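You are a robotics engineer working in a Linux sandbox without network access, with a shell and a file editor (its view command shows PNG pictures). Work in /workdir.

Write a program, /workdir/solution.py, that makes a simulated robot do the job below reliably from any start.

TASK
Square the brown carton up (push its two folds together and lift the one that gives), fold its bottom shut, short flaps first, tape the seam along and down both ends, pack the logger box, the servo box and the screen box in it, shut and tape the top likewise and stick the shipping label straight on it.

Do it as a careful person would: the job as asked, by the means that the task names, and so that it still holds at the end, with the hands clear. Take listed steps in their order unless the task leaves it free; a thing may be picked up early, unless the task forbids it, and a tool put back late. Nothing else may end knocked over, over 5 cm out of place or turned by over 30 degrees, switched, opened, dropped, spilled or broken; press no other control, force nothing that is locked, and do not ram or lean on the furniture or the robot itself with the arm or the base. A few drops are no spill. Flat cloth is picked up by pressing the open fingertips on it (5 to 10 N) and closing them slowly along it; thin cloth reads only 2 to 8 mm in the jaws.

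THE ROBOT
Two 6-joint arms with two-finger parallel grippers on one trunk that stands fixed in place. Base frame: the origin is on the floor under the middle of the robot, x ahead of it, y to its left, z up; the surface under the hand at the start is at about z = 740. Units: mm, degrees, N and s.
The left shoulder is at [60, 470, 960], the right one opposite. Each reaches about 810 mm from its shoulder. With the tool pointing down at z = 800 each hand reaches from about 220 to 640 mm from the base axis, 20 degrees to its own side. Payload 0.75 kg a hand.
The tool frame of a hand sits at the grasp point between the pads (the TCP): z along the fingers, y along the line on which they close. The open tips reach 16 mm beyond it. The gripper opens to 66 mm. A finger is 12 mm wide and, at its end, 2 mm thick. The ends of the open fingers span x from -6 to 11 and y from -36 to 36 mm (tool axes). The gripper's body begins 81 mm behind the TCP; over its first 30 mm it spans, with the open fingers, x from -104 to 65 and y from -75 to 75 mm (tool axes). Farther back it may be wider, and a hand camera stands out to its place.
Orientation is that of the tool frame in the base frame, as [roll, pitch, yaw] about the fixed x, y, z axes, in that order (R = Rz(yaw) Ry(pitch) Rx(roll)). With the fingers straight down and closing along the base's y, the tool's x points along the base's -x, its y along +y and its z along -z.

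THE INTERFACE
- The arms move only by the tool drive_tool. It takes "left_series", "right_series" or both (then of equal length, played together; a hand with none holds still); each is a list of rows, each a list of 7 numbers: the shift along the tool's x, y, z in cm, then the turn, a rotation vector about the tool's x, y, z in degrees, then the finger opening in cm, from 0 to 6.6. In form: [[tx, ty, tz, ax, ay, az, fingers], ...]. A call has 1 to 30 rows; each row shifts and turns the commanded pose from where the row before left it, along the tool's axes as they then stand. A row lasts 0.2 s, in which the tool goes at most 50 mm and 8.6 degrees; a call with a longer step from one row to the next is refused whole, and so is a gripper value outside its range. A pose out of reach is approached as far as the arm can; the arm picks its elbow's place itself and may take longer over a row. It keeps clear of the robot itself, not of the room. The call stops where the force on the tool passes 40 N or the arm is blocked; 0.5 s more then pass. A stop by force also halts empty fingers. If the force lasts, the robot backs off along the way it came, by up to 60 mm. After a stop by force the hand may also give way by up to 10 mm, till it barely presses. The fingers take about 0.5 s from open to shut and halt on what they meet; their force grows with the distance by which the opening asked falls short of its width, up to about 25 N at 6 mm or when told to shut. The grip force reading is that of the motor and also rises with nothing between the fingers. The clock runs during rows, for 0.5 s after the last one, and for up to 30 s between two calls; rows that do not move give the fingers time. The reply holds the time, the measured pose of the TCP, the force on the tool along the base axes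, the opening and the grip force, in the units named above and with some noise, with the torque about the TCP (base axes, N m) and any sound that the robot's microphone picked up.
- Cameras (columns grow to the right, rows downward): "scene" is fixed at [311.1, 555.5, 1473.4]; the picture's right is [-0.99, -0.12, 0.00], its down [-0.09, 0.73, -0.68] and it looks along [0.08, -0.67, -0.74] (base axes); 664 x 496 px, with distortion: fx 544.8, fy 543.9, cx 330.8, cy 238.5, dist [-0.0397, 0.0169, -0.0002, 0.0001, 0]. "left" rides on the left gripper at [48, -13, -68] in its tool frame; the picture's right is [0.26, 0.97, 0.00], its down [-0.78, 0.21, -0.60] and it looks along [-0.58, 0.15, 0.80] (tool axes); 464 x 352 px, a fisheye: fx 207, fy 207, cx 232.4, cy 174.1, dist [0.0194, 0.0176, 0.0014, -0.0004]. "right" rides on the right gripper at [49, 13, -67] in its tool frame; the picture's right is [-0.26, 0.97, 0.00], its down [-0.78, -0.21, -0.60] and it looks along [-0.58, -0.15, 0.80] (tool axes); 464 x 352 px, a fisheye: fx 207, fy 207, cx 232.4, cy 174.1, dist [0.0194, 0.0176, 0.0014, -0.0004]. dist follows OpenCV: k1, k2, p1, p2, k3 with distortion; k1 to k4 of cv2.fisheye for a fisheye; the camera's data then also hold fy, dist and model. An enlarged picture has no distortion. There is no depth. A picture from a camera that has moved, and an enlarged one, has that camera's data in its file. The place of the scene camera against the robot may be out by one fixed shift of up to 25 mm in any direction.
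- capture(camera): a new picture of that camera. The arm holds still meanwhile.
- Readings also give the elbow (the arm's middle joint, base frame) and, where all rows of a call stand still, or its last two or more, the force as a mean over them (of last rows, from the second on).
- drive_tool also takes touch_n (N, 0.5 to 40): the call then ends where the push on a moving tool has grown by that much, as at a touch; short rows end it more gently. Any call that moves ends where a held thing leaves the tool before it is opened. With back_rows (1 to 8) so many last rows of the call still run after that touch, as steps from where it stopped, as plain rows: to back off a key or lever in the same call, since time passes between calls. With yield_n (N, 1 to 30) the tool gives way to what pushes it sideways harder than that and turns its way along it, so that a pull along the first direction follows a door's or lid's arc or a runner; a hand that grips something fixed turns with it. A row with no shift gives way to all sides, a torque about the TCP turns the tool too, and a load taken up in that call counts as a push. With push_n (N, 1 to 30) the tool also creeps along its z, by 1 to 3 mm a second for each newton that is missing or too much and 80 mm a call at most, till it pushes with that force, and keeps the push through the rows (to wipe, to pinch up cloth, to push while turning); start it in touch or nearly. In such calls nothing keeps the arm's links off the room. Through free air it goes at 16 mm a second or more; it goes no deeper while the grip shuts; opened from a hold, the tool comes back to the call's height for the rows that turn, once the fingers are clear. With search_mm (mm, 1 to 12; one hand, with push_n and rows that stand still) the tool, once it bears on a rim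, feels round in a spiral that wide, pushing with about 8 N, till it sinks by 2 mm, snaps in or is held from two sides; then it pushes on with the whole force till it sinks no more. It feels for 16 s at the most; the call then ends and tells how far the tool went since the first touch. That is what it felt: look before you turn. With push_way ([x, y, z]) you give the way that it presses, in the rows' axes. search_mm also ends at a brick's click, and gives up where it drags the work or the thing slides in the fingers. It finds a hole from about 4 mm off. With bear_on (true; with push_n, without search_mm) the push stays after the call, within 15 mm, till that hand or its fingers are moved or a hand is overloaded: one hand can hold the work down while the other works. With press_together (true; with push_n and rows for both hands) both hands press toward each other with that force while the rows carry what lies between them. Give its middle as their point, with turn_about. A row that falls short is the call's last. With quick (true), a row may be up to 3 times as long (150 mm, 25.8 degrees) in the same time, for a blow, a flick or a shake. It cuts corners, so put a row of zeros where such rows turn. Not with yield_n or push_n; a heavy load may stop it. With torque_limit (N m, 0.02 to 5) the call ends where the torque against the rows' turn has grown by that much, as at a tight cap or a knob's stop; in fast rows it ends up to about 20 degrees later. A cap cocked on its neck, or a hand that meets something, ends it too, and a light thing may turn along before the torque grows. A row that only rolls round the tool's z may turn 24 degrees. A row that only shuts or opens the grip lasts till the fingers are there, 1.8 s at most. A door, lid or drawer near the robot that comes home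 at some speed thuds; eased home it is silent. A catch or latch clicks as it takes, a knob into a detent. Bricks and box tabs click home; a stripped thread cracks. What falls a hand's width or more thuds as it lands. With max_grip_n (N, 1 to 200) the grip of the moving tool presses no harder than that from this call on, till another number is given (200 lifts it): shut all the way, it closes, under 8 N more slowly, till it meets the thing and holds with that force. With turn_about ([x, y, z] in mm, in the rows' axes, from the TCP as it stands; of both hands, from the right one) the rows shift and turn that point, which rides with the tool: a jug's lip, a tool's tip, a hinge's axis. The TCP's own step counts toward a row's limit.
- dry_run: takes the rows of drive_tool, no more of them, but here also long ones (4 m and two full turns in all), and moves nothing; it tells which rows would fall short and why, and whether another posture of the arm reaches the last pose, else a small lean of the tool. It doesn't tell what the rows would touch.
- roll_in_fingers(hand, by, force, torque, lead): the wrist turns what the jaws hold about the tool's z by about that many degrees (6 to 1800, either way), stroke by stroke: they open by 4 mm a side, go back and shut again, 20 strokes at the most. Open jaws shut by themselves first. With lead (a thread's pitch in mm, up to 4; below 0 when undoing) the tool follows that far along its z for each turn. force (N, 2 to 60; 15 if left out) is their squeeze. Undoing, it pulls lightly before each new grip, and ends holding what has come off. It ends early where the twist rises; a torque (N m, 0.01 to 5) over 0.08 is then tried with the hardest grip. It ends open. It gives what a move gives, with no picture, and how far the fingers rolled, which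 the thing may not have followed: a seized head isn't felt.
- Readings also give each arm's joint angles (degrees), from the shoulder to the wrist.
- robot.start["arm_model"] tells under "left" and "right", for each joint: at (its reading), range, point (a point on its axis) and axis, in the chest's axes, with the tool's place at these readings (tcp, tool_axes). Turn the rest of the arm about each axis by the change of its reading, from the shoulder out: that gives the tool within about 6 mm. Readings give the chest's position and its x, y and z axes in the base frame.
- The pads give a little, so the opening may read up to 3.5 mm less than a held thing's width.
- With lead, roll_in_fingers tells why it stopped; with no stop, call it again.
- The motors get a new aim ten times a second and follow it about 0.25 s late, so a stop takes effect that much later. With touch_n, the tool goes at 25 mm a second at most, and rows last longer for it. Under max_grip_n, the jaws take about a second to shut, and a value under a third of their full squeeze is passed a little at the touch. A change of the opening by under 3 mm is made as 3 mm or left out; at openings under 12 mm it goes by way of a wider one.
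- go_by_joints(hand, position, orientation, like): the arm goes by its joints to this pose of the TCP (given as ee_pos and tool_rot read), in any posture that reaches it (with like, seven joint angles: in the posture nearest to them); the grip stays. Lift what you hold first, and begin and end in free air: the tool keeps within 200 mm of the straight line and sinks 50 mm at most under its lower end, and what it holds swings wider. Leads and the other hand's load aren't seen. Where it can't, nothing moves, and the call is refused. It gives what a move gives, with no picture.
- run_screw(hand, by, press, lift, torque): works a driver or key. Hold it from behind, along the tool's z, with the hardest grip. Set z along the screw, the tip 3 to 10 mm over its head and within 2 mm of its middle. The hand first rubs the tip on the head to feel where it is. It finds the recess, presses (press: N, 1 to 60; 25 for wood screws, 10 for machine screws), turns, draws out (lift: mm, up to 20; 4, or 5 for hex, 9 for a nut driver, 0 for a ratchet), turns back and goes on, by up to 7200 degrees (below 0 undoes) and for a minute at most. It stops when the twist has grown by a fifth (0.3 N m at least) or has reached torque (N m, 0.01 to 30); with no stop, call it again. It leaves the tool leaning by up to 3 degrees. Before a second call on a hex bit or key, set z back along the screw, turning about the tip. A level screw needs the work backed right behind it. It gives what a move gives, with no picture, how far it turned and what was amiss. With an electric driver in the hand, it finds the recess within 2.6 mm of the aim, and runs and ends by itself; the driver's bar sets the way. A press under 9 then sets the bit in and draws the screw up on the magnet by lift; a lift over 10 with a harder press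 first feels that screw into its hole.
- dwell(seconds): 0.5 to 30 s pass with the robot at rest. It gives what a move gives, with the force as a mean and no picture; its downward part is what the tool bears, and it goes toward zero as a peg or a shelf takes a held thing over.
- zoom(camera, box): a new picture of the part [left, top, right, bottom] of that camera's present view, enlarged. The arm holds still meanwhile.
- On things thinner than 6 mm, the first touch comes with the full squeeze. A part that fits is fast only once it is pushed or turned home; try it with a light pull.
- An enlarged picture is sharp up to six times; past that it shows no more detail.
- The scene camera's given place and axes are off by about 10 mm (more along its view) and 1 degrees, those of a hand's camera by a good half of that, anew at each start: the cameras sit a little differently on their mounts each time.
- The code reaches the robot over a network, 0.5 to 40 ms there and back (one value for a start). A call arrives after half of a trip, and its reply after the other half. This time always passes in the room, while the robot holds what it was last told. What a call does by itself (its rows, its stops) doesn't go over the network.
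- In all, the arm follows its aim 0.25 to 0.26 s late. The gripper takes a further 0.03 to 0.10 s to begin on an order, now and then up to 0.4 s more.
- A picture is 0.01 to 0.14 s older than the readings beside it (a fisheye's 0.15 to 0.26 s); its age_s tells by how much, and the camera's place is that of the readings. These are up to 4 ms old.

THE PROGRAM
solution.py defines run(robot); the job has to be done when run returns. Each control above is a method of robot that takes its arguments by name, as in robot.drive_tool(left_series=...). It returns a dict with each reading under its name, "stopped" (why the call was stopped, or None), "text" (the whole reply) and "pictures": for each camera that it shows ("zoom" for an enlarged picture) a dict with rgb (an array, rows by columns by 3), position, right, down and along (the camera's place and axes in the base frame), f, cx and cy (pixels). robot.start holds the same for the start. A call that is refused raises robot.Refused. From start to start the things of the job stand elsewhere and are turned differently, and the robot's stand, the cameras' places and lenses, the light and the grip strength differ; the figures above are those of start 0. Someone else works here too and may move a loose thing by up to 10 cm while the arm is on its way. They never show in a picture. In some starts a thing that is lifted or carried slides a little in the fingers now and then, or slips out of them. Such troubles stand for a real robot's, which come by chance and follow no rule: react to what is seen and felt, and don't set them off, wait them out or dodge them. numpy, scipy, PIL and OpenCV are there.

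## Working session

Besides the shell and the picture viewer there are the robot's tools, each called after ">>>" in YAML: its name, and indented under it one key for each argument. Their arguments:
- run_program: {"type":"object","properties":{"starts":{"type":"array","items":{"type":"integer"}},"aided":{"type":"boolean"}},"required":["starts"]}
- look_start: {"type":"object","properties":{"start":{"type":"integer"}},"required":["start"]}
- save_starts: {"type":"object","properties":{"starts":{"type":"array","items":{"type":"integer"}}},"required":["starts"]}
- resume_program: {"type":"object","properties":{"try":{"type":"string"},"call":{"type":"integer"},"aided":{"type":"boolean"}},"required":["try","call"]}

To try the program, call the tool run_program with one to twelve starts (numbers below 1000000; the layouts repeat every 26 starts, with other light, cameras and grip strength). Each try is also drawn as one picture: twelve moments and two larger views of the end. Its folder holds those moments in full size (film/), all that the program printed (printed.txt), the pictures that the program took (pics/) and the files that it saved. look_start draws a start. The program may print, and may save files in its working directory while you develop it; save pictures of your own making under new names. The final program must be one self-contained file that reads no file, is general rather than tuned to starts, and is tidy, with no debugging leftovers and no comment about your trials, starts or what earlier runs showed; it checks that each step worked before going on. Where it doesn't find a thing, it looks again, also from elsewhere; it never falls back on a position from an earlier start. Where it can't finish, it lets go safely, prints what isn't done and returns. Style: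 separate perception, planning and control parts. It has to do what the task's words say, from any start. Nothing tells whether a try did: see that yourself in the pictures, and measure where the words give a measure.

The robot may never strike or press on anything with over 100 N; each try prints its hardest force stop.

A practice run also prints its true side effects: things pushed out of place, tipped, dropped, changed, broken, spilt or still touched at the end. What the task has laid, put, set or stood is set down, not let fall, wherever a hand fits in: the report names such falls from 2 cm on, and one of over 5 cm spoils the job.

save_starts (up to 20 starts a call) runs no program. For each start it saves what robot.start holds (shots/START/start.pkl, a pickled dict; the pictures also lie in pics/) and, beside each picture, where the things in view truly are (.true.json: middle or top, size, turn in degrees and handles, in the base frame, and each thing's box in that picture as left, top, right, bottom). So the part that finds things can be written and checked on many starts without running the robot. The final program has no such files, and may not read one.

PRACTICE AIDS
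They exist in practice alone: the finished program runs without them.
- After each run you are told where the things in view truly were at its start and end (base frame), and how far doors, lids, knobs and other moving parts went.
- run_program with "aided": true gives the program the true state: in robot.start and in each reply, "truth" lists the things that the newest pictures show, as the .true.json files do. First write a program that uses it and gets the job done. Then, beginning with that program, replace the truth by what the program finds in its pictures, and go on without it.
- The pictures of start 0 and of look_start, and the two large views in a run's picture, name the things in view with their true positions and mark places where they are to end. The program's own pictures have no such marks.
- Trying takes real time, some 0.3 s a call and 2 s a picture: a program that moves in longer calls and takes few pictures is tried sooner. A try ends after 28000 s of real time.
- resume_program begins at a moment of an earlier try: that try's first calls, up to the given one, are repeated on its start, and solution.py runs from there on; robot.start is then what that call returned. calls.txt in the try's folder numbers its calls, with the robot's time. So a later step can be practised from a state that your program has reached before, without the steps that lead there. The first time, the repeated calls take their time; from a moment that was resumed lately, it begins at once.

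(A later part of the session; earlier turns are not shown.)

```bash
cd /workdir; sed -n 1,440p dev/job2.py
```

```text
from ways import *
from itertools import chain as chained
from contextlib import suppress

SOLE = vec(0, -43, 0)
WALL_FORCE = 6.5
WIDE = (14, 10, 6, 4, 3, 2)


class Worker(Control):
    """The two hands with their cameras."""

    def __init__(self, robot):
        super().__init__(robot)
        self.eyes = {s: Eye(self[s], robot.start['pictures'][s]) for s in SIDES}
        self.scene = Scene()
        self.held = {s: () for s in SIDES}
        self.overview = []

    def obstacles(self):
        wall = min(-600, self.scene['tape gun'].state[1] - 140)
        return [*ROOM, *self.scene.blocks(), (Pose((0, wall - 300, 1000)), vec(1500, 300, 1000)),
                (Pose((500, 0, TABLE)), vec(1000, 1500, 40 if self.scene.known else 80))]

    def body(self, side):
        return balls(side, self[side].q + self[side].offset, self.held[side])

    def travel(self, side, end):
        """Go to these joint angles round all that is known."""
        for _ in range(3):
            q = self[side].q + self[side].offset
            vias = [q, *route(side, q, end, self.obstacles(), self.body(OTHER[side]), self.held[side])]
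            if all(self.jump(side, fk(side, q), q) for a, b in zip(vias, vias[1:]) for q in hops(side, a, b)):
                return
        raise Failed(f'the {side} arm is blocked')

    def fingers(self, wait=3, most=200, **grip):
        self.move(dict.fromkeys(grip), grip=grip, wait=wait, max_grip_n=most)

    def enter(self, side, path, grip=None, **choice):
        """Go to the first pose of path by the joints, in the posture that suits the whole path."""
        room, joints = posture(side, path, **choice)
        self.log('enter', side, round(room), *joints[:1]) #dbg
        if room < 0:
            raise Failed(f'the {side} hand cannot reach {path[-1].p.round()}')
        if grip is not None and grip != self[side].grip:
            self.fingers(0, **{side: grip})
        self.travel(side, joints[0])

    def park(self, *sides):
        for s in sides:
            q = ik(s, Pose((300, SIGN[s] * 400, 1000), DOWN), NATURAL)
            if np.abs(q - self[s].q).max() > 10:
                self.travel(s, q)

    def ease(self, *sides):
        for s in sides:
            self[s].ease()

    def look(self, side):
        self.call('dwell', seconds=.5)
        return View(self.eyes[side], self.call('capture', camera=side)['pictures'][side]['rgb'], self.body(OTHER[side]))

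    def look_from(self, side, target, bearing, distance=320, dip=55, slew=0):
        """A view of the target from about that bearing, in a list; the list is empty if there is no such place for the hand."""
        for off, more in product((0, 15, -15, 30, -30), (0, -10)):
            room, joints = posture(side, [lookout(side, target, bearing + off, distance, dip + more, slew)], NATURAL)
            if room > 3 and clearance(balls(side, joints[0], self.held[side]), self.obstacles(), self.body(OTHER[side])) > 35:
                self.travel(side, joints[0])
                return [self.look(side)]
        return []

    def look_over(self, sides=SIDES, poses=dict.fromkeys(SIDES, ())):
        """Views of the whole table, with one arm out of the way at a time."""
        views = []
        for s in sides:
            self.park(*set(sides) - {s})
            for q in poses[s]:
                self.travel(s, vec(*q))
                views.append(self.look(s))
            for x, y, way in PATCHES[s]:
                views += self.look_from(s, vec(x, y, TABLE), way, 340, 60)
        self.park('right')
        return views

    def locate(self, name, sides=SIDES):
        """Look for a thing where it was, then all over the table."""
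        thing = self.scene[name]
        target = vec(*thing.state[:2], TABLE)
        side = min(sides, key=lambda s: norm(target - shoulder(s)))
        self.park(*set(sides) - {side})
        views = self.look_from(side, target, bearing(side, target))
        seen = views and (self.scene.track(name, views, sure=PLAIN) or self.scene.find(name, views))
        if not (seen and self.scene[name].share > PLAIN or self.scene.find(name, views + self.look_over(sides)) or seen):
            raise Failed(f'the {name} is not to be found')

    def review(self):
        """Look over the table and follow up what has been moved; True if all stands as believed."""
        views = self.look_over()
        moved = [name for name in sorted(self.scene.known - {'carton'}) if not self.scene.track(name, views, doubt=.1)]
        self.log('review', moved, *(f'{t.share:.2f}' for t in self.scene.others('carton'))) #dbg
        for name in moved:
            self.locate(name)
        return not moved

    def still_there(self, name, *sides, **options):
        """Whether the hands, from where they are, see the thing about where it was."""
        before = self.scene[name].state
        seen = self.scene.track(name, [self.look(s) for s in sides], **options)
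        self.compare(name) #dbg
        return seen and np.abs(self.scene[name].state - before)[:3].max() < 6

    def carton_views(self, way):
        target = self.scene['carton'].blocks()[0].mean(0)
        return [view for s in SIDES for view in self.look_from(s, target, -SIGN[s] * way, 380, 45)]

    def locate_carton(self, *instead, afresh=False):
        """Measure the carton from both sides. Where it is not as believed, seek it farther off, and in the other attitudes given."""
        for attempt in range(4):
            views = []
            for way in (65, 20):
                views += self.carton_views(way)
                if views and not afresh and self.scene.track('carton', views, WIDE, sure=.6):
                    self.compare('carton') #dbg
                    return
            self.compare('carton') #dbg
            views += self.look_over() if attempt > 1 else []
            instead = list(dict.fromkeys((self.scene['carton'], *instead)))
            self.scene['carton'], afresh = min(instead, key=partial(overlay, views)), False
            self.log('overlaid', self.scene['carton'].level, self.scene['carton'].state) #dbg
        raise Failed('the carton is not to be found')

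    def back_off(self, side, *ways):
        """Move a hand back along its fingers and up, in the first of these ways that is within reach."""
        arm = self[side]
        arm.ease()
        for back, up in ways:
            with suppress(Failed):
                return self.move({side: [pose := arm.pose - arm.pose.R[:, 2] * back, pose + Z * up]}, speed=60)


class Job(Worker):
    def __init__(self, robot):
        super().__init__(robot)
        self.gun = self.gun_home = self.label = None

    def steps(self):
        return [('finding the things', self.survey), ('making room', self.make_room), ('squaring the carton', self.square),
                ('standing the carton up', self.stand_up), *self.closing('bottom'),
                ('turning the carton on its end', self.upend), ('turning the carton on its bottom', self.turn_over),
                ('bringing the carton before the robot', lambda: self.carry(desk(self.opening().p[2]))),
                *((f'packing the {name}', partial(self.pack, name)) for name in BOXES), *self.closing('top'),
                ('laying the label on', self.lay_label), ('pressing the label down', self.press_label)]

    def closing(self, end):
        return [(f'folding the short {end} flaps', self.fold_flaps), (f'shutting and taping the {end}', self.seal)]

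    def attempt(self, step):
        """Do a step; after a failure get clear, see how the carton stands and try again. Gives the last failure, or None."""
        failure = None
        for _ in range(4):
            try:
                if failure:
                    self.get_clear()
                    if 'carton' in self.scene.known:
                        self.locate_carton(afresh=True)
                return step()
            except Failed as error:
                failure = error
                self.log('RETRY', error) #dbg
        return failure

    def get_clear(self):
        """Take the hands off the work, and put the tape gun back."""
        if self.gun and 15 < self['right'].gap < 40:
            self.back_off('right', (0, 90), (0, 50))
            self.back_off('left', (0, 70))
            self.park('left')
            self.return_gun()
        self.gun = None
        for side in SIDES:
            arm = self[side]
            if not (side == 'right' and self.label):
                if arm.grip == 0 and arm.gap > 15:
                    self.set_down(side)
                arm.load, self.held[side] = (0, Z), ()
                self.fingers(**{side: min(66, arm.gap + 10)})
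            if arm.pose.p[2] < 1020:
                self.back_off(side, (40, 70), (0, 70), (40, 0))
        self.park(*SIDES)

    def set_down(self, side):
        """Lower a hand till what it holds bears on something."""
        with suppress(Failed):
            self.move({side: self[side].goal + Z * (TABLE + 20 - self[side].goal.p[2])}, speed=25, touch_n=10)

    def work(self):
        """Do the steps in their order; gives the names of those that are not done."""
        steps = self.steps()
        for done, (name, step) in enumerate(steps):
            if failure := self.attempt(step):
                self.give_up()
                return [f'{name} ({failure})'] + [name for name, _ in steps[done + 1:]]
        return []

    def give_up(self):
        """Get clear; what cannot be put back is set down where it is."""
        with suppress(Failed):
            self.get_clear()
        if self.label:
            self.set_down('right')
        self.gun = self.label = None
        with suppress(Failed):
            self.get_clear()

    def survey(self):
        self.fingers(0, left=66, right=66)
        self.overview += self.look_over(SIDES, SURVEY)
        missing = self.scene.survey(self.overview)
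        self.keep('survey', self.overview) #dbg
        for n in self.scene.things: self.compare(n) #dbg
        if missing:
            self.scene.known.clear()
            raise Failed(f'the {missing[0]} is not to be found')

    def box(self, name):
        return self.scene[name].shape(self.scene[name].state)[-1][0]

    def carry_box(self, name, way):
        """Take a box and set it down as planned; False if it had moved or got away."""
        side, size, arm = way.side, way.size, self[way.side]
        planned = self.box(name)
        self.park(OTHER[side])
        self.enter(side, way.rise, 66)
        if not self.still_there(name, side):
            return False
        take, (above, put) = self.box(name) @ planned.inv() @ way.rise[1], way.descent
        self.move({side: take - take.R[:, 2] * 25})
        self.trim(side)
        if self.move({side: take}, speed=50):
            self.trim(side)
            self.show('at box', side) #dbg
            self.fingers(7, 12, **{side: 0})
            self.log('gap', arm.gap, arm.squeeze) #dbg
        holding = lambda: abs(arm.gap - size[1]) < 8 and arm.grip == 0
        if holding():
            arm.load = (.1, 20 * Z)
            self.move({side: take + Z * 35}, speed=100)
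            for before, q in zip(way.swing, way.swing[1:]):
                if holding() and norm(q - before) > 1:
                    self.jump(side, fk(side, q), q)
        placed = holding()
        if placed:
            self.trim(side, tol=2)
            self.in_hand(name, side) #dbg
            self.move({side: put + Z * 15}, speed=80)
            self.trim(side, free=[Z], tries=1)
            self.move({side: put}, speed=40)
            self.show('put', side) #dbg
            placed = holding()
            self.scene[name].state = flat(way.end)
        arm.load = (0, Z)
        self.fingers(**{side: min(66, size[1] + 9)})
        self.move({side: [put + Z * 30, above] if placed else arm.goal + Z * 40}, speed=100)
        return placed

    def push_box(self, name, side, path, end):
        """Sweep a box round on the table with one open finger."""
        planned = self.box(name)
        self.park(OTHER[side])
        self.enter(side, path, 66)
        if self.still_there(name, side):
            _, start, stop = (self.box(name) @ planned.inv() @ p for p in path)
            self.move({side: start + Z * 25})
            self.trim(side)
            self.move({side: start}, speed=40)
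            self.trim(side)
            self.show('beside', side) #dbg
            self.move({side: stop}, speed=40)
            self.show('pushed', side) #dbg
            self.move({side: [back := stop - unit(stop.p - start.p) * 6, back + Z * 60]}, speed=80)
            self.scene[name].state = flat(end)

    def stage(self, astray, reserved):
        """Bring the boxes that are astray to places from which they can be packed."""
        for _ in range(8):
            names = [n for n in BOXES if n in self.scene.known and (astray(n) or self.box(n).p[2] > TABLE + 40)]
            carton = self.scene.blocks(*(n for n in self.scene.things if n != 'carton'))
            lifts = ((n, plan_staging(n, self.box(n), self.scene.blocks(n, 'carton'), carton, reserved, self.scene.bare)) for n in names)
            pushes = ((n, plan_push(n, self.box(n), self.scene.blocks(n), self.scene.bare)) for n in names)
            name, way = next(((n, w) for n, w in chained(lifts, pushes) if w), (None, None))
            if way is None:
                self.log('left', names) #dbg
                return
            if isinstance(way, Transfer):
                self.log('stage', name, way.side, way.end.p, 'room', way.room, 'tilt', np.degrees(np.arccos(-way.rise[1].R[2, 2])), len(way.swing)) #dbg
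                if self.carry_box(name, way) and self.still_there(name, way.side):
                    continue
            else:
                self.log('push', name, way[0], self.scene[name].state, flat(way[2])) #dbg
                self.push_box(name, *way)
            self.locate(name)
            self.compare(name) #dbg

    def make_room(self):
        """Clear the boxes from the middle of the table and bring the flat carton there."""
        carton = self.scene['carton']
        within = lambda name, blocks: clearance(footprint(name, self.box(name)), blocks) < 0
        slid = False
        for _ in range(7):
            start = stand(carton.state)
            if norm(start.p - FLAT.p) < 25 and abs(carton.state[2] + 90) < 8:
                break
            room, grips = plan_slide(start, ROOM[1:] + self.scene.blocks('carton', *BOXES))
            reserved = WORK + [(p @ Pose((35, 0, 0)), vec(270, 125, 100)) for p in slide_way(start, FLAT)]
            self.stage(lambda n: within(n, reserved), reserved)
            slid = norm(start.p - FLAT.p) < 60 or (room > 21 and not slid)
            self.log('slide', slid, room) #dbg
            self.slide(start, grips) if slid else self.drag(start)
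            self.locate_carton()
        else:
            raise Failed('the flat carton does not come to the middle')
        for _ in range(3):
            self.stage(lambda n: within(n, WORK) or not plan_packing(n, self.box(n), desk(833), self.scene.blocks(n, 'carton')), WORK)
            if self.review():
                break

    def drag(self, start):
        """Press the open fingertips on the flat carton and draw it a little toward the middle."""
        middle, way = start.at(75, 0, 2 * BOARD), unit(FLAT.p - start.p)
        side = min(SIDES, key=lambda s: norm(middle - shoulder(s)))
        press = finger(middle, turn(Z * bearing(side, middle)) @ DOWN)
        self.park(OTHER[side])
        self.enter(side, [press + Z * 90, press, press + way * 70], 50)
        if self.still_there('carton', side):
            self.move({side: press + Z * 15}, speed=80)
            self.trim(side)
            self.move({side: press}, push={side: (-6 * Z, TIP)}, speed=30, wait=1, relax=False)
            self.move({side: press + way * 70}, push={side: (way * 7 - 6 * Z, TIP)}, speed=40, relax=False)
            self.show('dragged', side) #dbg
            self.scene['carton'].state[:2] += (self[side].pose.p - press.p)[:2]
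            self.back_off(side, (0, 70))

    def slide(self, start, grips):
        """Clamp the flat carton between its folds and carry it just above the table."""
        self.log('grips', grips['left'].p, grips['left'].R[:, 2], grips['right'].p, grips['right'].R[:, 0]) #dbg
        hands = lambda carton, out=0: {s: carton @ (grips[s] - X * SIGN[s] * out) for s in SIDES}
        way, end = [p + Z * 8 for p in filled(slide_way(start, FLAT))], FLAT + Z * 3
        self.park(*SIDES)
        for s in SIDES:
            self.enter(s, [hands(start, 8)[s] + Z * 70] + [hands(p)[s] for p in way], 0)
        if not self.still_there('carton', *SIDES):
            return
        start = stand(self.scene['carton'].state)
        self.move({s: p + Z * 12 for s, p in hands(start, 8).items()}, speed=80)
        self.trim(*SIDES)
        self.move(hands(start, 6), speed=30)
        self.trim(*SIDES, tol=1)
        self.show('beside') #dbg
        press = lambda poses: {s: ([p.R[:, 0] * SIGN[s] * 8 for p in poses], TIP) for s in SIDES}
        self.move(hands(start), speed=20)
        self.move(hands(start), push=press([start]), wait=2)
        self.show('clamped') #dbg
        self.move({s: [hands(p)[s] for p in way] for s in SIDES}, push=press(way), speed=70, spin=15)
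        self.show('carried') #dbg
        self.move(hands(end), speed=30)
        self.scene['carton'].state = vec(*end.p[:2], -90, 2.5)
        self.ease(*SIDES)
        self.move(hands(end))
        self.move({s: [p + Z * 3, p + Z * 80] for s, p in hands(end, 15).items()}, speed=80)

    def square(self):
        carton = self.scene['carton']
        for height in (7.5, 6, 9, 5):
            if carton.state[3] > 80:
                return
            carton.state[3], carton.spread[3] = 2.5, .1
            self.make_room()
            self.push_folds(height)
            carton.spread[3] = 10
            self.locate_carton()
        if carton.state[3] < 80:
            raise Failed('the folds do not give')

    def push_folds(self, height):
        """Push the folds together, lift the right one and lead it over until the creases keep the carton square."""
        left, right, carton = self['left'], self['right'], self.scene['carton']
        self.park(*SIDES)
        for s in SIDES:
            self.enter(s, [stand(carton.state) @ fold_tips(s, 10, z, -12) for z in (80, 0)], 0)
        if not self.still_there('carton', *SIDES):
            return
        frame = stand(carton.state)
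        u, v = frame.R[:, 0], frame.R[:, 1]
        tips = lambda z: {s: frame @ fold_tips(s, out, z, -12) for s, out in (('left', 5), ('right', 14))}
        self.move(tips(12), speed=80)
        self.trim(*SIDES)
        self.move(tips(-2), speed=30)
        height += right.pose.at(0, 0, 16)[2] - TABLE
        self.log('tip on table', left.pose.at(0, 0, 16)[2] - TABLE, right.pose.at(0, 0, 16)[2] - TABLE) #dbg
        self.move({'right': frame @ fold_tips('right', 6, height, -12)}, speed=30)
        self.trim('right', tol=.6)
        for out in range(-1, -60, -3):
            for arm in (left, right):
                arm.fix[:3] -= .5 * v * (arm.error[:3] @ v)
            right.fix[2] -= .5 * right.error[2]
            self.move({'right': frame @ fold_tips('right', out, height, -12), 'left': left.goal + u * 1.5 * (out < -9)}, speed=30, relax=False)
            if (right.force - left.force) @ u > 43:
                break
        self.show(f'pushed {out}'); self.flaps() #dbg
        self.move({'right': right.goal + Z * 24}, speed=15, relax=False)
        self.show('lifted'); self.flaps() #dbg
        tip = right.pose.at(0, 0, 16)
        hinge = tip - Z * (tip[2] - TABLE - 4.5) - u * np.sqrt(150 ** 2 - (tip[2] - TABLE - 4.5) ** 2)

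        def arc(angle, r=142):
            tilt = np.interp(angle, (90, 140), (47, 22))
            return finger(hinge + r * (u * cosd(angle) + Z * sind(angle)), axes(-u * sind(tilt) - Z * cosd(tilt), x=-v))
        def lead(angles):
            for angle in angles:
                right.fix[:3] -= .4 * v * (right.error[:3] @ v)
                self.move({'right': arc(angle)}, speed=50, relax=False)
        self.ease(*SIDES)
        stop = left.pose - Z * 2
        for angle, force in ((18, 12), (28, 9), (40, 4), (52, 0)):
            self.move({'right': arc(angle), 'left': stop}, push={s: (SIGN[s] * force * u, TIP) for s in SIDES}, speed=30, relax=False)
            self.show(angle); self.flaps() #dbg
        lead((66, 80, 95))
        self.show('upright'); self.flaps() #dbg
        self.move({'left': [stop - u * 15 + Z * 15, stop - u * 140 + Z * 220]})
        lead((108, 120, 130, 138))
        self.show('over'); self.flaps() #dbg
        self.call('dwell', seconds=20)
        self.move({'right': [arc(a, min(143 + (138 - a) * .7, 175)) for a in range(130, 55, -10)]}, speed=60)
        self.move({'right': right.goal + Z * 60})
        carton.state = vec(*(hinge - 110 * u + 12 * v)[:2], carton.state[2], 92)

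    def clamp_carry(self, start, end, wall, point, grip, roll):
        """Clamp the carton between the fingertips of both hands on the walls at +-wall, and set it down as end says."""
        up = start.R[2] * cosd(roll) + end.R[2] * sind(roll)
```

```bash
cd /workdir; sed -n 440,890p dev/job2.py
```

```text
        up = start.R[2] * cosd(roll) + end.R[2] * sind(roll)
        out = {s: unit(wall) * SIGN[s] * np.sign(end.R[1] @ wall) for s in SIDES}
        grips = {s: finger(point + out[s] * (norm(wall) + 1), axes(-out[s] * cosd(8) - up * sind(8), x=-up)) for s in SIDES}
        hands = lambda carton, gap=0: {s: carton @ (grips[s] + out[s] * gap) for s in SIDES}
        way = [start + Z * 30] + [start.toward(end, k / 8) + Z * (30 + 25 * sind(180 * k / 8)) for k in range(1, 9)]
        press = lambda poses: {s: ([-p.R @ out[s] * 10 for p in poses], TIP) for s in SIDES}
        for s in SIDES:
            self.enter(s, [hands(start, 45)[s] + Z * 60] + [hands(p)[s] for p in (start, *way, end)], grip)
        self.move(hands(start, 14))
        self.trim(*SIDES)
        self.move(hands(start), speed=30)
        self.move(hands(start), push=press([start]), wait=2)
        self.show('clamped') #dbg
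        self.move({s: [hands(p)[s] for p in way] for s in SIDES}, push=press(way), speed=100)
        self.show('up') #dbg
        self.move(hands(end), speed=40)
        self.ease(*SIDES)
        self.move(hands(end))
        self.move(hands(end, 25), speed=80)
        self.move({s: self[s].goal + Z * 90 for s in SIDES})

    def quarter_turn(self, after, *clamping):
        """Turn the carton so that it stands as the model after does, unless it already stands so."""
        before = self.scene['carton']
        if before.level != after.level:
            self.clamp_carry(*clamping)
            self.scene['carton'] = after
            self.locate_carton(before)
        if self.scene['carton'].level != after.level:
            raise Failed('the carton slips back')

    def stand_up(self):
        state, end = self.scene['carton'].state, Pose(desk(TABLE + 120.5).p, UPRIGHT)
        start = stand(state, TABLE + BOARD) @ Pose(vec(cosd(state[3]), 0, sind(state[3])) * 75)
        self.quarter_turn(standing_carton(UPRIGHT, end.p[2], 0, (*end.p[:2], 0, 90, 0, 0, 0, 0)), start, end, 113.5 * X, vec(0, 0, 25), 66, 45)

    def upend(self):
        self.locate_carton()
        end = stand(TURNING, TABLE + 113.5) @ Pose(R=turn(-90 * X))
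        after = standing_carton(turn(-90 * X) @ UPRIGHT, end.p[2], 0, (*TURNING, 90, 90, 90, 90, 90))
        self.quarter_turn(after, self.opening() - Z * 45.5, end, 78.5 * X, vec(0, -20, 22), 46, 15)

    def turn_over(self):
        start = stand(self.scene['carton'].state, TABLE + 113.5) @ Pose(R=turn(-90 * X))
        end = stand(TURNING, TABLE + 47.3) @ Pose(R=turn(180 * X))
        self.quarter_turn(standing_carton(UPRIGHT, end.p[2], 90, (*TURNING, 90, 0, 0, 0, 0)), start, end, 78.5 * X, vec(0, 0, -25), 40, 45)

    def opening(self):
        """Frame in the middle of the upper creases: x toward the far long wall, y along the seam."""
        carton = self.scene['carton']
        return stand(carton.state, carton.level + 45.5)

    def approach(self, paths, grip):
        """Bring the hands to the start of their paths, given in the opening's frame, and see that the carton is still there."""
        for sure in (SURE, .38, .3):
            for s, path in paths.items():
                self.enter(s, [self.opening() @ p for p in path], grip[s])
            if self.still_there('carton', *paths, doubt=.1, sure=sure):
                return self.opening()
            self.locate_carton()
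        raise Failed('the carton does not stay in its place')

    def fold_flaps(self):
        """Fold the short flaps, and the near long flap over them so that it keeps them down."""
        carton = self.scene['carton']
        if carton.state[4] > 33:
            return
        self.carry(desk(self.opening().p[2]), 2.5)
        hand = lambda s, *step: pinch(s, max(0, carton.state[4] - 3), *step)
        top = self.approach({s: [hand(s, 160, 56, 110, 32, 38, 66)] + [hand(s, *p) for p in PINCH] for s in SIDES}, dict.fromkeys(SIDES, 66))
        self.move({s: [top @ hand(s, 160, 56, 70, 32, 38, 66), top @ hand(s, *PINCH[0])] for s in SIDES})
        self.trim(*SIDES)
        for step in PINCH[1:]:
            if not self.follow({s: [top @ hand(s, *step)] for s in SIDES}, speed=60, grip=dict.fromkeys(SIDES, step[5])):
                raise Failed('the short flaps jam')
            if step[0] in (85, 63, 60, 56, 52): self.show(step[0]); self.flaps() #dbg
        press = lambda angle, lift=0: top @ iron(flap_point(-1, angle, a=25) + Z * lift, 20, 23)
        self.leave_pinch('left', top)
        carton.state[4:] = 40, 85, 0, 85
        self.enter('left', [press(39, 80) + top.R[:, 1] * 130, press(39, 30), press(39), press(90)], 66)
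        self.move({'left': [press(39, 30), press(39, 10)]})
        self.trim('left')
        self.move({'left': press(41)}, push={'left': (-7 * Z, SOLE)}, speed=30, relax=False)
        self.show('held'); self.flaps() #dbg
        self.leave_pinch('right', top)
        self.follow({'left': [press(angle) for angle in range(50, 91, 10)]}, speed=60)
        self.show('ironed'); self.flaps() #dbg
        self.call('dwell', seconds=15)
        self.ease('left')
        self.move({'left': [press(70), press(55), press(45, 10), press(45, 60)]}, speed=50)
        self.move({'left': press(45, 100) + top.R[:, 1] * 130})
        carton.state[4:] = 48, 80, 0, 80
        self.locate_carton()
        if carton.state[4] < 33:
            raise Failed('the flaps do not stay down')

    def leave_pinch(self, side, top):
        """Open round the inner finger, lift that clear of both flaps and draw it out along the seam."""
        arm, out = self[side], SIGN[side] * top.R[:, 1]
        arm.ease()
        opening = np.sign(arm.pose.R[2, 1])
        pose = arm.pose + arm.pose.R[:, 1] * opening * 22 + top.R @ vec(3, 0, 3)
        self.move({side: pose}, grip={side: 56}, speed=50, wait=1)
        pose = pose.turned(-3 * top.R[:, 1], pose.at(0, -28 * opening, 16)) + top.R @ vec(16, 0, 13)
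        self.move({side: pose}, speed=60)
        self.trim(side, tol=2, tries=1)
        self.move({side: [pose + out * 80, pose + out * 120 + Z * 10, pose + out * 140 + Z * 95]}, speed=100)

    def carry(self, end, slack=1):
        """Move the carton till its opening is at end: by its far flap while that stands, else between both hands."""
        carton = self.scene['carton']
        for _ in range(4):
            miss, shut = self.opening().minus(end), carton.state[6] > 15
            if max(norm(miss[:3]) / 8, abs(miss[5]) / 3) < (2.5 if shut else slack):
                return
            if shut:
                self.clamp_carry(self.opening() - Z * 45.5, end - Z * 45.5, 78.5 * X, vec(0, 0, 25), 40, 0)
            else:
                self.carry_by_flap(end, 10 if self.scene.known & set(BOXES) else 4)
            carton.state[:3] = flat(end)
            self.locate_carton()
        raise Failed('the carton does not come to its place')

    def carry_by_flap(self, end, lift):
        arm = self['right']
        path, grasp = plan_carry(self.opening(), end, lift)
        self.park('left')
        top = self.approach({'right': [self.opening().inv() @ p for p in path]}, {'right': 36})
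        path, grasp = plan_carry(top, end, lift)
        self.move({'right': path[1] + Z * 45})
        self.trim('right')
        self.move({'right': path[1]}, speed=80)
        self.trim('right')
        self.fingers(5, right=1)
        self.log('pinched', arm.gap, arm.squeeze) #dbg
        arm.load = (.09, grasp.local(-45 * Z))
        self.move({'right': path[2:-1]}, speed=80)
        self.trim('right', free=[Z])
        arm.load = (0, Z)
        self.move({'right': path[-1]}, speed=40)
        self.fingers(right=30)
        self.move({'right': path[-1] + Z * 80}, speed=100)

    def seal(self):
        """Shut the long flaps, tape them, and see that the tape runs all along the seam and down both ends."""
        if self.scene['carton'].state[6] > 75 and self.tape_holds():
            return
        self.carry(bench(self.opening().p[2]))
        self.shut_long_flaps()
        self.take_gun()
        self.save('gun%d' % self.n) #dbg
        self.tape(50 if self.opening().p[2] > 870 else 42)
        self.return_gun()
        if not self.tape_holds():
            raise Failed('the tape does not stick all along')

    def shut_long_flaps(self):
        """Fold both long flaps down and leave the left hand on them."""
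        upright = axes(-Z, x=-Y)
        pin = lambda angle, off=0: finger(flap_point(-1, angle, 55, -50, off), across(40), -2)
        hook = lambda angle, off=0: finger(flap_point(1, angle, 59, 80, off), upright, 18 * upright[0, 1])
        top = self.approach({'left': [pin(45, 20) + Z * 100, pin(45), pin(90), weight(-45, -50)], 'right': [hook(0, 10) + Z * 100, hook(0), hook(45), hook(90)]},
                            {'left': 0, 'right': 36})
        near, far = self.scene['carton'].state[[4, 6]]
        self.move({'left': top @ pin(min(near, 45), 14), 'right': top @ hook(0, 10) + Z * 30})
        self.trim(*SIDES)
        self.follow({'left': [top @ pin(angle) for angle in range(45, 91, 15)]}, speed=40)
        self.move({'left': None}, push={'left': (-8 * Z, TIP)}, wait=1, relax=False)
        self.show('pinned'); self.flaps() #dbg
        self.move({'right': top @ hook(0, 10)}, speed=60)
        self.follow({'right': [top @ hook(angle) for angle in range(0, 91, 10)]}, speed=50)
        self.move({'right': None}, push={'right': (-8 * Z, TIP)}, wait=1, relax=False)
        self.show('both'); self.flaps() #dbg
        self.ease('left')
        self.move({'left': top @ pin(90, 30)}, speed=60)
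        self.move({'left': top @ weight(-120, -50, 25)}, grip={'left': 66}, speed=100)
        self.weigh_down(top, -50)
        self.ease('right')
        self.move({'right': [self['right'].goal + Z * 40, self['right'].goal + Z * 130 + top.R[:, 0] * 90]}, speed=80)
        self.scene['carton'].state[4:] = 90
        self.show('left only'); self.flaps() #dbg
        self.scene.track('carton', self.look_from('right', top.p, 20, 300, 55), doubt=.3)
        self.compare('carton') #dbg

    def weigh_down(self, top, a):
        self.move({'left': top @ weight(-45, a, 15)}, speed=100)
        self.trim('left')
        self.move({'left': top @ weight(-45, a)}, speed=30, relax=False)
        self.move({'left': None}, push={'left': (-20 * Z, RAIL)}, wait=1, relax=False)

    def gun_place(self):
        return stand(self.scene['tape gun'].state, TABLE + 29)

    def take_gun(self):
        arm = self['right']
        for _ in range(3):
            tilt, skew = plan_gun(self.gun_place(), [*ROOM, *self.scene.blocks('tape gun')])
            self.log('gun grasp', tilt, skew) #dbg
            self.enter('right', [self.gun_place() @ gun_grasp(tilt, skew) + Z * z for z in (110, 0)], 44, bends=[90])
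            if self.still_there('tape gun', 'right', doubt=.3):
                break
            self.locate('tape gun', ['right'])
        self.gun_home = self.gun_home or self.gun_place()
        self.gun_grasp, grasp = gun_grasp(tilt, skew), self.gun_place() @ gun_grasp(tilt, skew)
        self.move({'right': grasp + Z * 45})
        self.trim('right')
        self.move({'right': grasp}, speed=50)
        self.trim('right')
        self.fingers(8, most=14, right=0)
        self.show('gripped', 'right'); self.log(arm.squeeze) #dbg
        if not 18 < arm.gap < 28:
            raise Failed('the fingers miss the tape gun')
        self.gun, self.swing = gun_grasp(54).inv(), 54 - tilt
        arm.load = (.33, self.gun.at(25, -5, 0))
        self.move({'right': [self.hanging(self.gun_place(), self.swing) + Z * z for z in (0, 15)]}, speed=40)
        self.fingers(3, most=200, right=0)
        self.log(arm.squeeze) #dbg
        self.move({'right': grasp + Z * 200}, speed=100)
        self.see_gun()

    def hanging(self, place, angle):
        """The hand over the gun's place when the gun, with its nose on the table, has swung by that angle."""
        return place @ (self.gun_grasp + 190 * vec(1 - cosd(angle), 0, sind(angle)))

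    def see_gun(self):
        """Measure how the gun sits in the fingers."""
        arm, view = self['right'], self.look('right')
        view.free = view.field
        gun = Thing(partial(held_gun_shape, view.tool, self.gun), np.zeros(6), (6, 1, 6, 3, 10, 5))
        share = fit([view], [gun], (40, 30, 20, 12, 8, 5, 3, 2), slop=SLOP / 100)[0]
        self.log('  gun', gun.state, 'share', share, 'gap', arm.gap) #dbg
        if share < .4 or not 18 < arm.gap < 28:
            raise Failed('the tape gun is not in the hand')
        self.gun = Pose().nudged(gun.state) @ self.gun
        self.held['right'] = [(*self.gun.at(point), radius) for point, radius in (((38, 9, 0), 60), (ROLLER, 28), ((-135, -17, 0), 25))]
        self.peek() #dbg

    def roll(self, top, *steps, force=0 * Z, speed=50):
        """Lead the gun's roller through (along, height, pitch), pressing with a force given in the opening's axes."""
        arm = self['right']
        if not self.move({'right': [top @ rolling(*step) @ self.gun.inv() for step in steps]},
                         push={'right': (top.R @ force, self.gun.at(ROLLER))}, speed=speed, relax=not force.any()):
            raise Failed('the tape gun is stopped')
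        self.log('roll', vec(*steps[-1]), force, 'e', arm.error[:3] @ top.R, arm.error[3:] @ top.R, 'F', arm.force @ top.R, 'M', arm.moment @ arm.pose.R * 10, 'gap', arm.gap) #dbg

    def hover(self, top, *step):
        """Bring the roller exactly to a place in free air."""
        self.see_gun()
        self.roll(top, step)
        self.trim('right')

    def press_wall(self, top, a, z, pitch):
        """Press the roller on an end wall, as hard as the fingers bear; the wrist's torque tells the force."""
        arm, inward, push = self['right'], -np.sign(a) * Y, WALL_FORCE
        twist = lambda: arm.moment @ arm.pose.R[:, 2] * 1000 / self.gun.at(ROLLER)[0]
        free = twist()
        self.roll(top, (a, z, pitch), speed=30)
        for _ in range(4):
            self.roll(top, (a, z, pitch), (a, z, pitch), force=inward * push)
            missing = WALL_FORCE - abs(twist() - free)
            self.log('missing', missing) #dbg
            if missing < .7 or arm.gap > 23.2:
                break
            push += min(missing, 3)
        return inward * push

    def tape(self, leg):
        """Roll tape up the far end, along the seam and down the near end, while the left hand keeps the carton down."""
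        left, right, top = self['left'], self['right'], self.opening()
        roller = lambda: top.local((right.pose @ self.gun).at(ROLLER))
        way = [(162, 20, 78), (140, -leg, 84), (-110, 15, 79), (-130, -leg, 32)]
        self.enter('right', [top @ rolling(*step) @ self.gun.inv() for step in way], bends=[90])
        self.roll(top, way[1], speed=100)
        self.hover(top, 133, -leg, 84)
        force = self.press_wall(top, 125, -leg, 84)
        self.roll(top, (125, -3, 84), force=force)
        self.peek() #dbg
        self.roll(top, (132, -3, 84), (132, -3, 84), (132, 26, 79))
        self.hover(top, 108, 24, 79)
        self.roll(top, (108, 13.3, 79), (108, 13.3, 79), force=-16 * Z, speed=20)
        if roller()[2] < 5:
            raise Failed('the roller misses the seam')
        self.roll(top, (45, 13.3, 79), force=-16 * Z)
        self.peek() #dbg
        left.ease()
        self.move({'left': top @ weight(-45, -50, 25)}, speed=50)
        self.move({'left': [top @ weight(-165, -50, 30), top @ weight(-165, 40, 30)]}, speed=120)
        self.roll(top, (-100, 13.3, 79), force=-16 * Z)
        self.weigh_down(top, 40)
        self.see_gun()
        self.roll(top, (-112, 13.3, 79), force=-16 * Z, speed=25)
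        self.peek() #dbg
        self.roll(top, (-108, 24, 79), (-108, 24, 79), (-134, 20, 55), (-136, 5, 32))
        self.hover(top, -133, -4, 32)
        force = self.press_wall(top, -125, -4, 32)
        self.peek() #dbg
        self.roll(top, (-125, 10 - leg, 32), force=force)
        self.peek() #dbg
        for pitch in (46, 52, 58, 64):
            self.roll(top, (-125, 10 - leg, pitch), force=force * .7)
            if 'snap' in self.reply['text']:
                break
        self.roll(top, (-128, 10 - leg, 50), (-145, 15 - leg, 48), (-150, 70, 55), speed=100)
        left.ease()
        self.move({'left': top @ weight(-45, 40, 70)}, speed=100)
        self.park('left')

    def tape_holds(self):
        top = self.opening()
        way, far = atand(top.R[1, 1], top.R[0, 1]), top.at(0, 113, -20)
        views = self.look_from('right', far, way + 134, 250, 32, -25) or self.look_from('right', far, way + 120, 280, 50, -25)
        views += self.look_from('left', top.at(0, -60, -10), way - 15, 320, 45) + self.look_from('left', top.p, way - 60, 300, 55)
        placed = self.scene.track('carton', views, WIDE, doubt=.3)
        seen = taped(views, self.opening())
        self.log('tape', ''.join('?#.'[int(k)] for k in seen[::5]), len(views), self.scene['carton'].share) #dbg
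        near, seam, far = seen[25:55], seen[60:-60], seen[-55:-25]
        return placed and min(near.mean(), seam.mean()) > .6 and np.mean(far < 0) < .2 and np.sum(seam < 0) < 13

    def return_gun(self):
        arm, descent = self['right'], lambda place: [place @ self.gun_grasp + Z * z for z in (200, 0)]
        home = max((self.gun_place().toward(self.gun_home, share) for share in (1, .5, 0)),
                   key=lambda place: min(10, posture('right', descent(place), bends=[90])[0]))
        hanging = partial(self.hanging, home)
        self.enter('right', descent(home), bends=[90])
        self.move({'right': hanging(self.swing) + Z * 15}, speed=100)
        self.trim('right')
        self.move({'right': [hanging(self.swing * k / 2) for k in (2, 1, 0)]}, speed=40)
        arm.load, self.held['right'], self.gun = (0, Z), (), None
        self.move({'right': None})
        self.fingers(right=44)
        self.move({'right': hanging(0) + Z * 130}, speed=100)
        self.scene['tape gun'].state = flat(home)
        if not self.scene.track('tape gun', [self.look('right')], WIDE):
            self.locate('tape gun')
        self.compare('tape gun') #dbg

    def pack(self, name):
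        plan = lambda: plan_packing(name, self.box(name), self.opening(), self.scene.blocks(name, 'carton'))
        self.carry(desk(self.opening().p[2]), 2.5)
        for _ in range(4):
            if (way := plan()) is None:
                self.stage(lambda n: n == name and not plan(), WORK)
                continue
            placed = self.carry_box(name, way)
            if self.in_carton(name, way) or (placed and not self.scene.find(name, self.look_over())):
                self.scene.known.discard(name)
                return
            self.locate(name)
        raise Failed(f'the {name} does not go into the carton')

    def in_carton(self, name, way):
        """Whether the hand sees the box where it was to be put."""
        box = lying_box(name, flat(way.end), way.end.p[2] - way.size[2] / 2)
        share = fit([self.look(way.side)], [box], (10, 6, 4, 3, 2), around=[self.scene['carton']], doubt=.5)[0]
        self.log('  in carton', box.state - flat(way.end), share); self.compare(name); self.flaps() #dbg
        return share > .3

    def take_label(self):
        self.park('left')
        self.locate('label', ['right'])
        self.compare('label') #dbg
        end = stand(self.scene['label'].state, TABLE + 75) @ Pose(-40 * X)
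        skew = plan_label(end, [*ROOM, *self.scene.blocks('label')])
        grasp = lambda back=0, z=0: end @ label_grasp(skew, 13, back, z)
        self.log('skew', skew) #dbg
        self.enter('right', [grasp(30, 60), grasp(), grasp(0, 100)], 24)
        self.move({'right': grasp(30)})
        self.trim('right')
        self.move({'right': grasp()}, speed=40)
        self.trim('right')
        self.fingers(5, right=0)
        self.label = label_grasp(skew).inv()
        self.move({'right': [grasp(0, 12), grasp(20, 60), grasp(40, 110)]}, speed=60)

    def see_label(self, frame):
        """Shift, turn and droop of the label against this frame, as the left hand sees them together with the carton; or None."""
        for way in (-70, -40):
            views = self.look_from('left', frame.at(40, 0, -10), way, 260, 52)
            label = Thing(partial(loose_label_shape, frame), (0, 0, 0, 10, 5), (5, 5, 6, 15, 10))
            self.scene.track('carton', views, doubt=.1)
            share = fit(views, [label], WIDE, slop=SLOP / 100)[0]
            self.log('  label', label.state, 'share', share) #dbg
            if share > SURE:
                return label.state

    def dab(self, x, a):
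        """Press a point of the label with the left fingertips."""
        left, top = self['left'], self.opening()
        left.ease()
        if left.pose.p[2] < top.p[2] + 30:
            self.move({'left': left.goal + Z * 15}, speed=60)
        self.move({'left': top @ dabbing(x, a, 12)}, speed=80)
        self.trim('left', tries=1)
        self.move({'left': top @ dabbing(x, a)}, push={'left': (-9 * Z, TIP)}, speed=30, wait=3, relax=False)

    def lay_label(self):
        """Lay the label's free end on the carton, press it there and let go of the other."""
        self.locate_carton()
        self.carry(bench(self.opening().p[2]))
        if not self.label:
            self.take_label()
        lay = lambda *step: self.opening() @ laying(*step) @ self.label.inv()
        way = [(-32, 50, 10), (-34, 38, 12), (-38, 22, 20), (-41, 10, 25)]
        self.held['right'] = [(*self.label.at(45, 0, -10), 55)]
        self.enter('right', [lay(-32, 90, 10)] + [lay(*step) for step in way])
        self.held['right'] = ()
        self.move({'right': lay(-32, 60, 10)}, speed=40)
        self.trim('right')
        seen = self.see_label(self['right'].pose @ self.label)
        self.label = None if seen is None else self.label @ stand(seen, 0)
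        if not self.label:
            raise Failed('the label is not in the hand')
        for step in way:
            self.move({'right': lay(*step)}, speed=40)
            self.trim('right', tries=1)
        self.enter('left', [self.opening() @ dabbing(0, a, z) for a, z in ((50, 80), (38, 0), (-38, 0))], 0)
        self.dab(0, 38)
        self.dab(0, 8)
        self.move({'right': lay(-41, 12, 25)}, grip={'right': 10}, wait=3)
        self.move({'right': [lay(-64, 12, 25), lay(-70, 30, 25)]}, speed=30)
        self.move({'right': lay(-80, 100, 25)}, speed=80)
        self.label = None

    def press_label(self):
        """Press the label down all over, and see that it lies flat and straight."""
        top = self.opening()
        self.park('right')
        if self['left'].pose.p[2] > top.p[2] + 30:
            self.enter('left', [top @ dabbing(0, a, z) for a, z in ((0, 80), (38, 0), (-38, 0))], 0)
        for x, a in ((0, -38), (-26, -45), (26, -45), (26, 0), (26, 45), (-26, 45), (-26, 0)):
            self.dab(x, a)
        self.ease('left')
        self.move({'left': [self['left'].goal + Z * 15, top @ dabbing(-60, 0, 110)]})
        seen = self.see_label(top @ laying(-40, 0, 0))
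        self.label_truth(top) #dbg
        if seen is None or np.abs(seen[2:]).max() > 8:
            raise Failed('the label does not lie flat and straight')
        self.park('left')


def run(robot):
    undone = Job(robot).work()
    print('Not done: ' + '; '.join(undone) if undone else 'The carton is packed, taped and labelled.')
```

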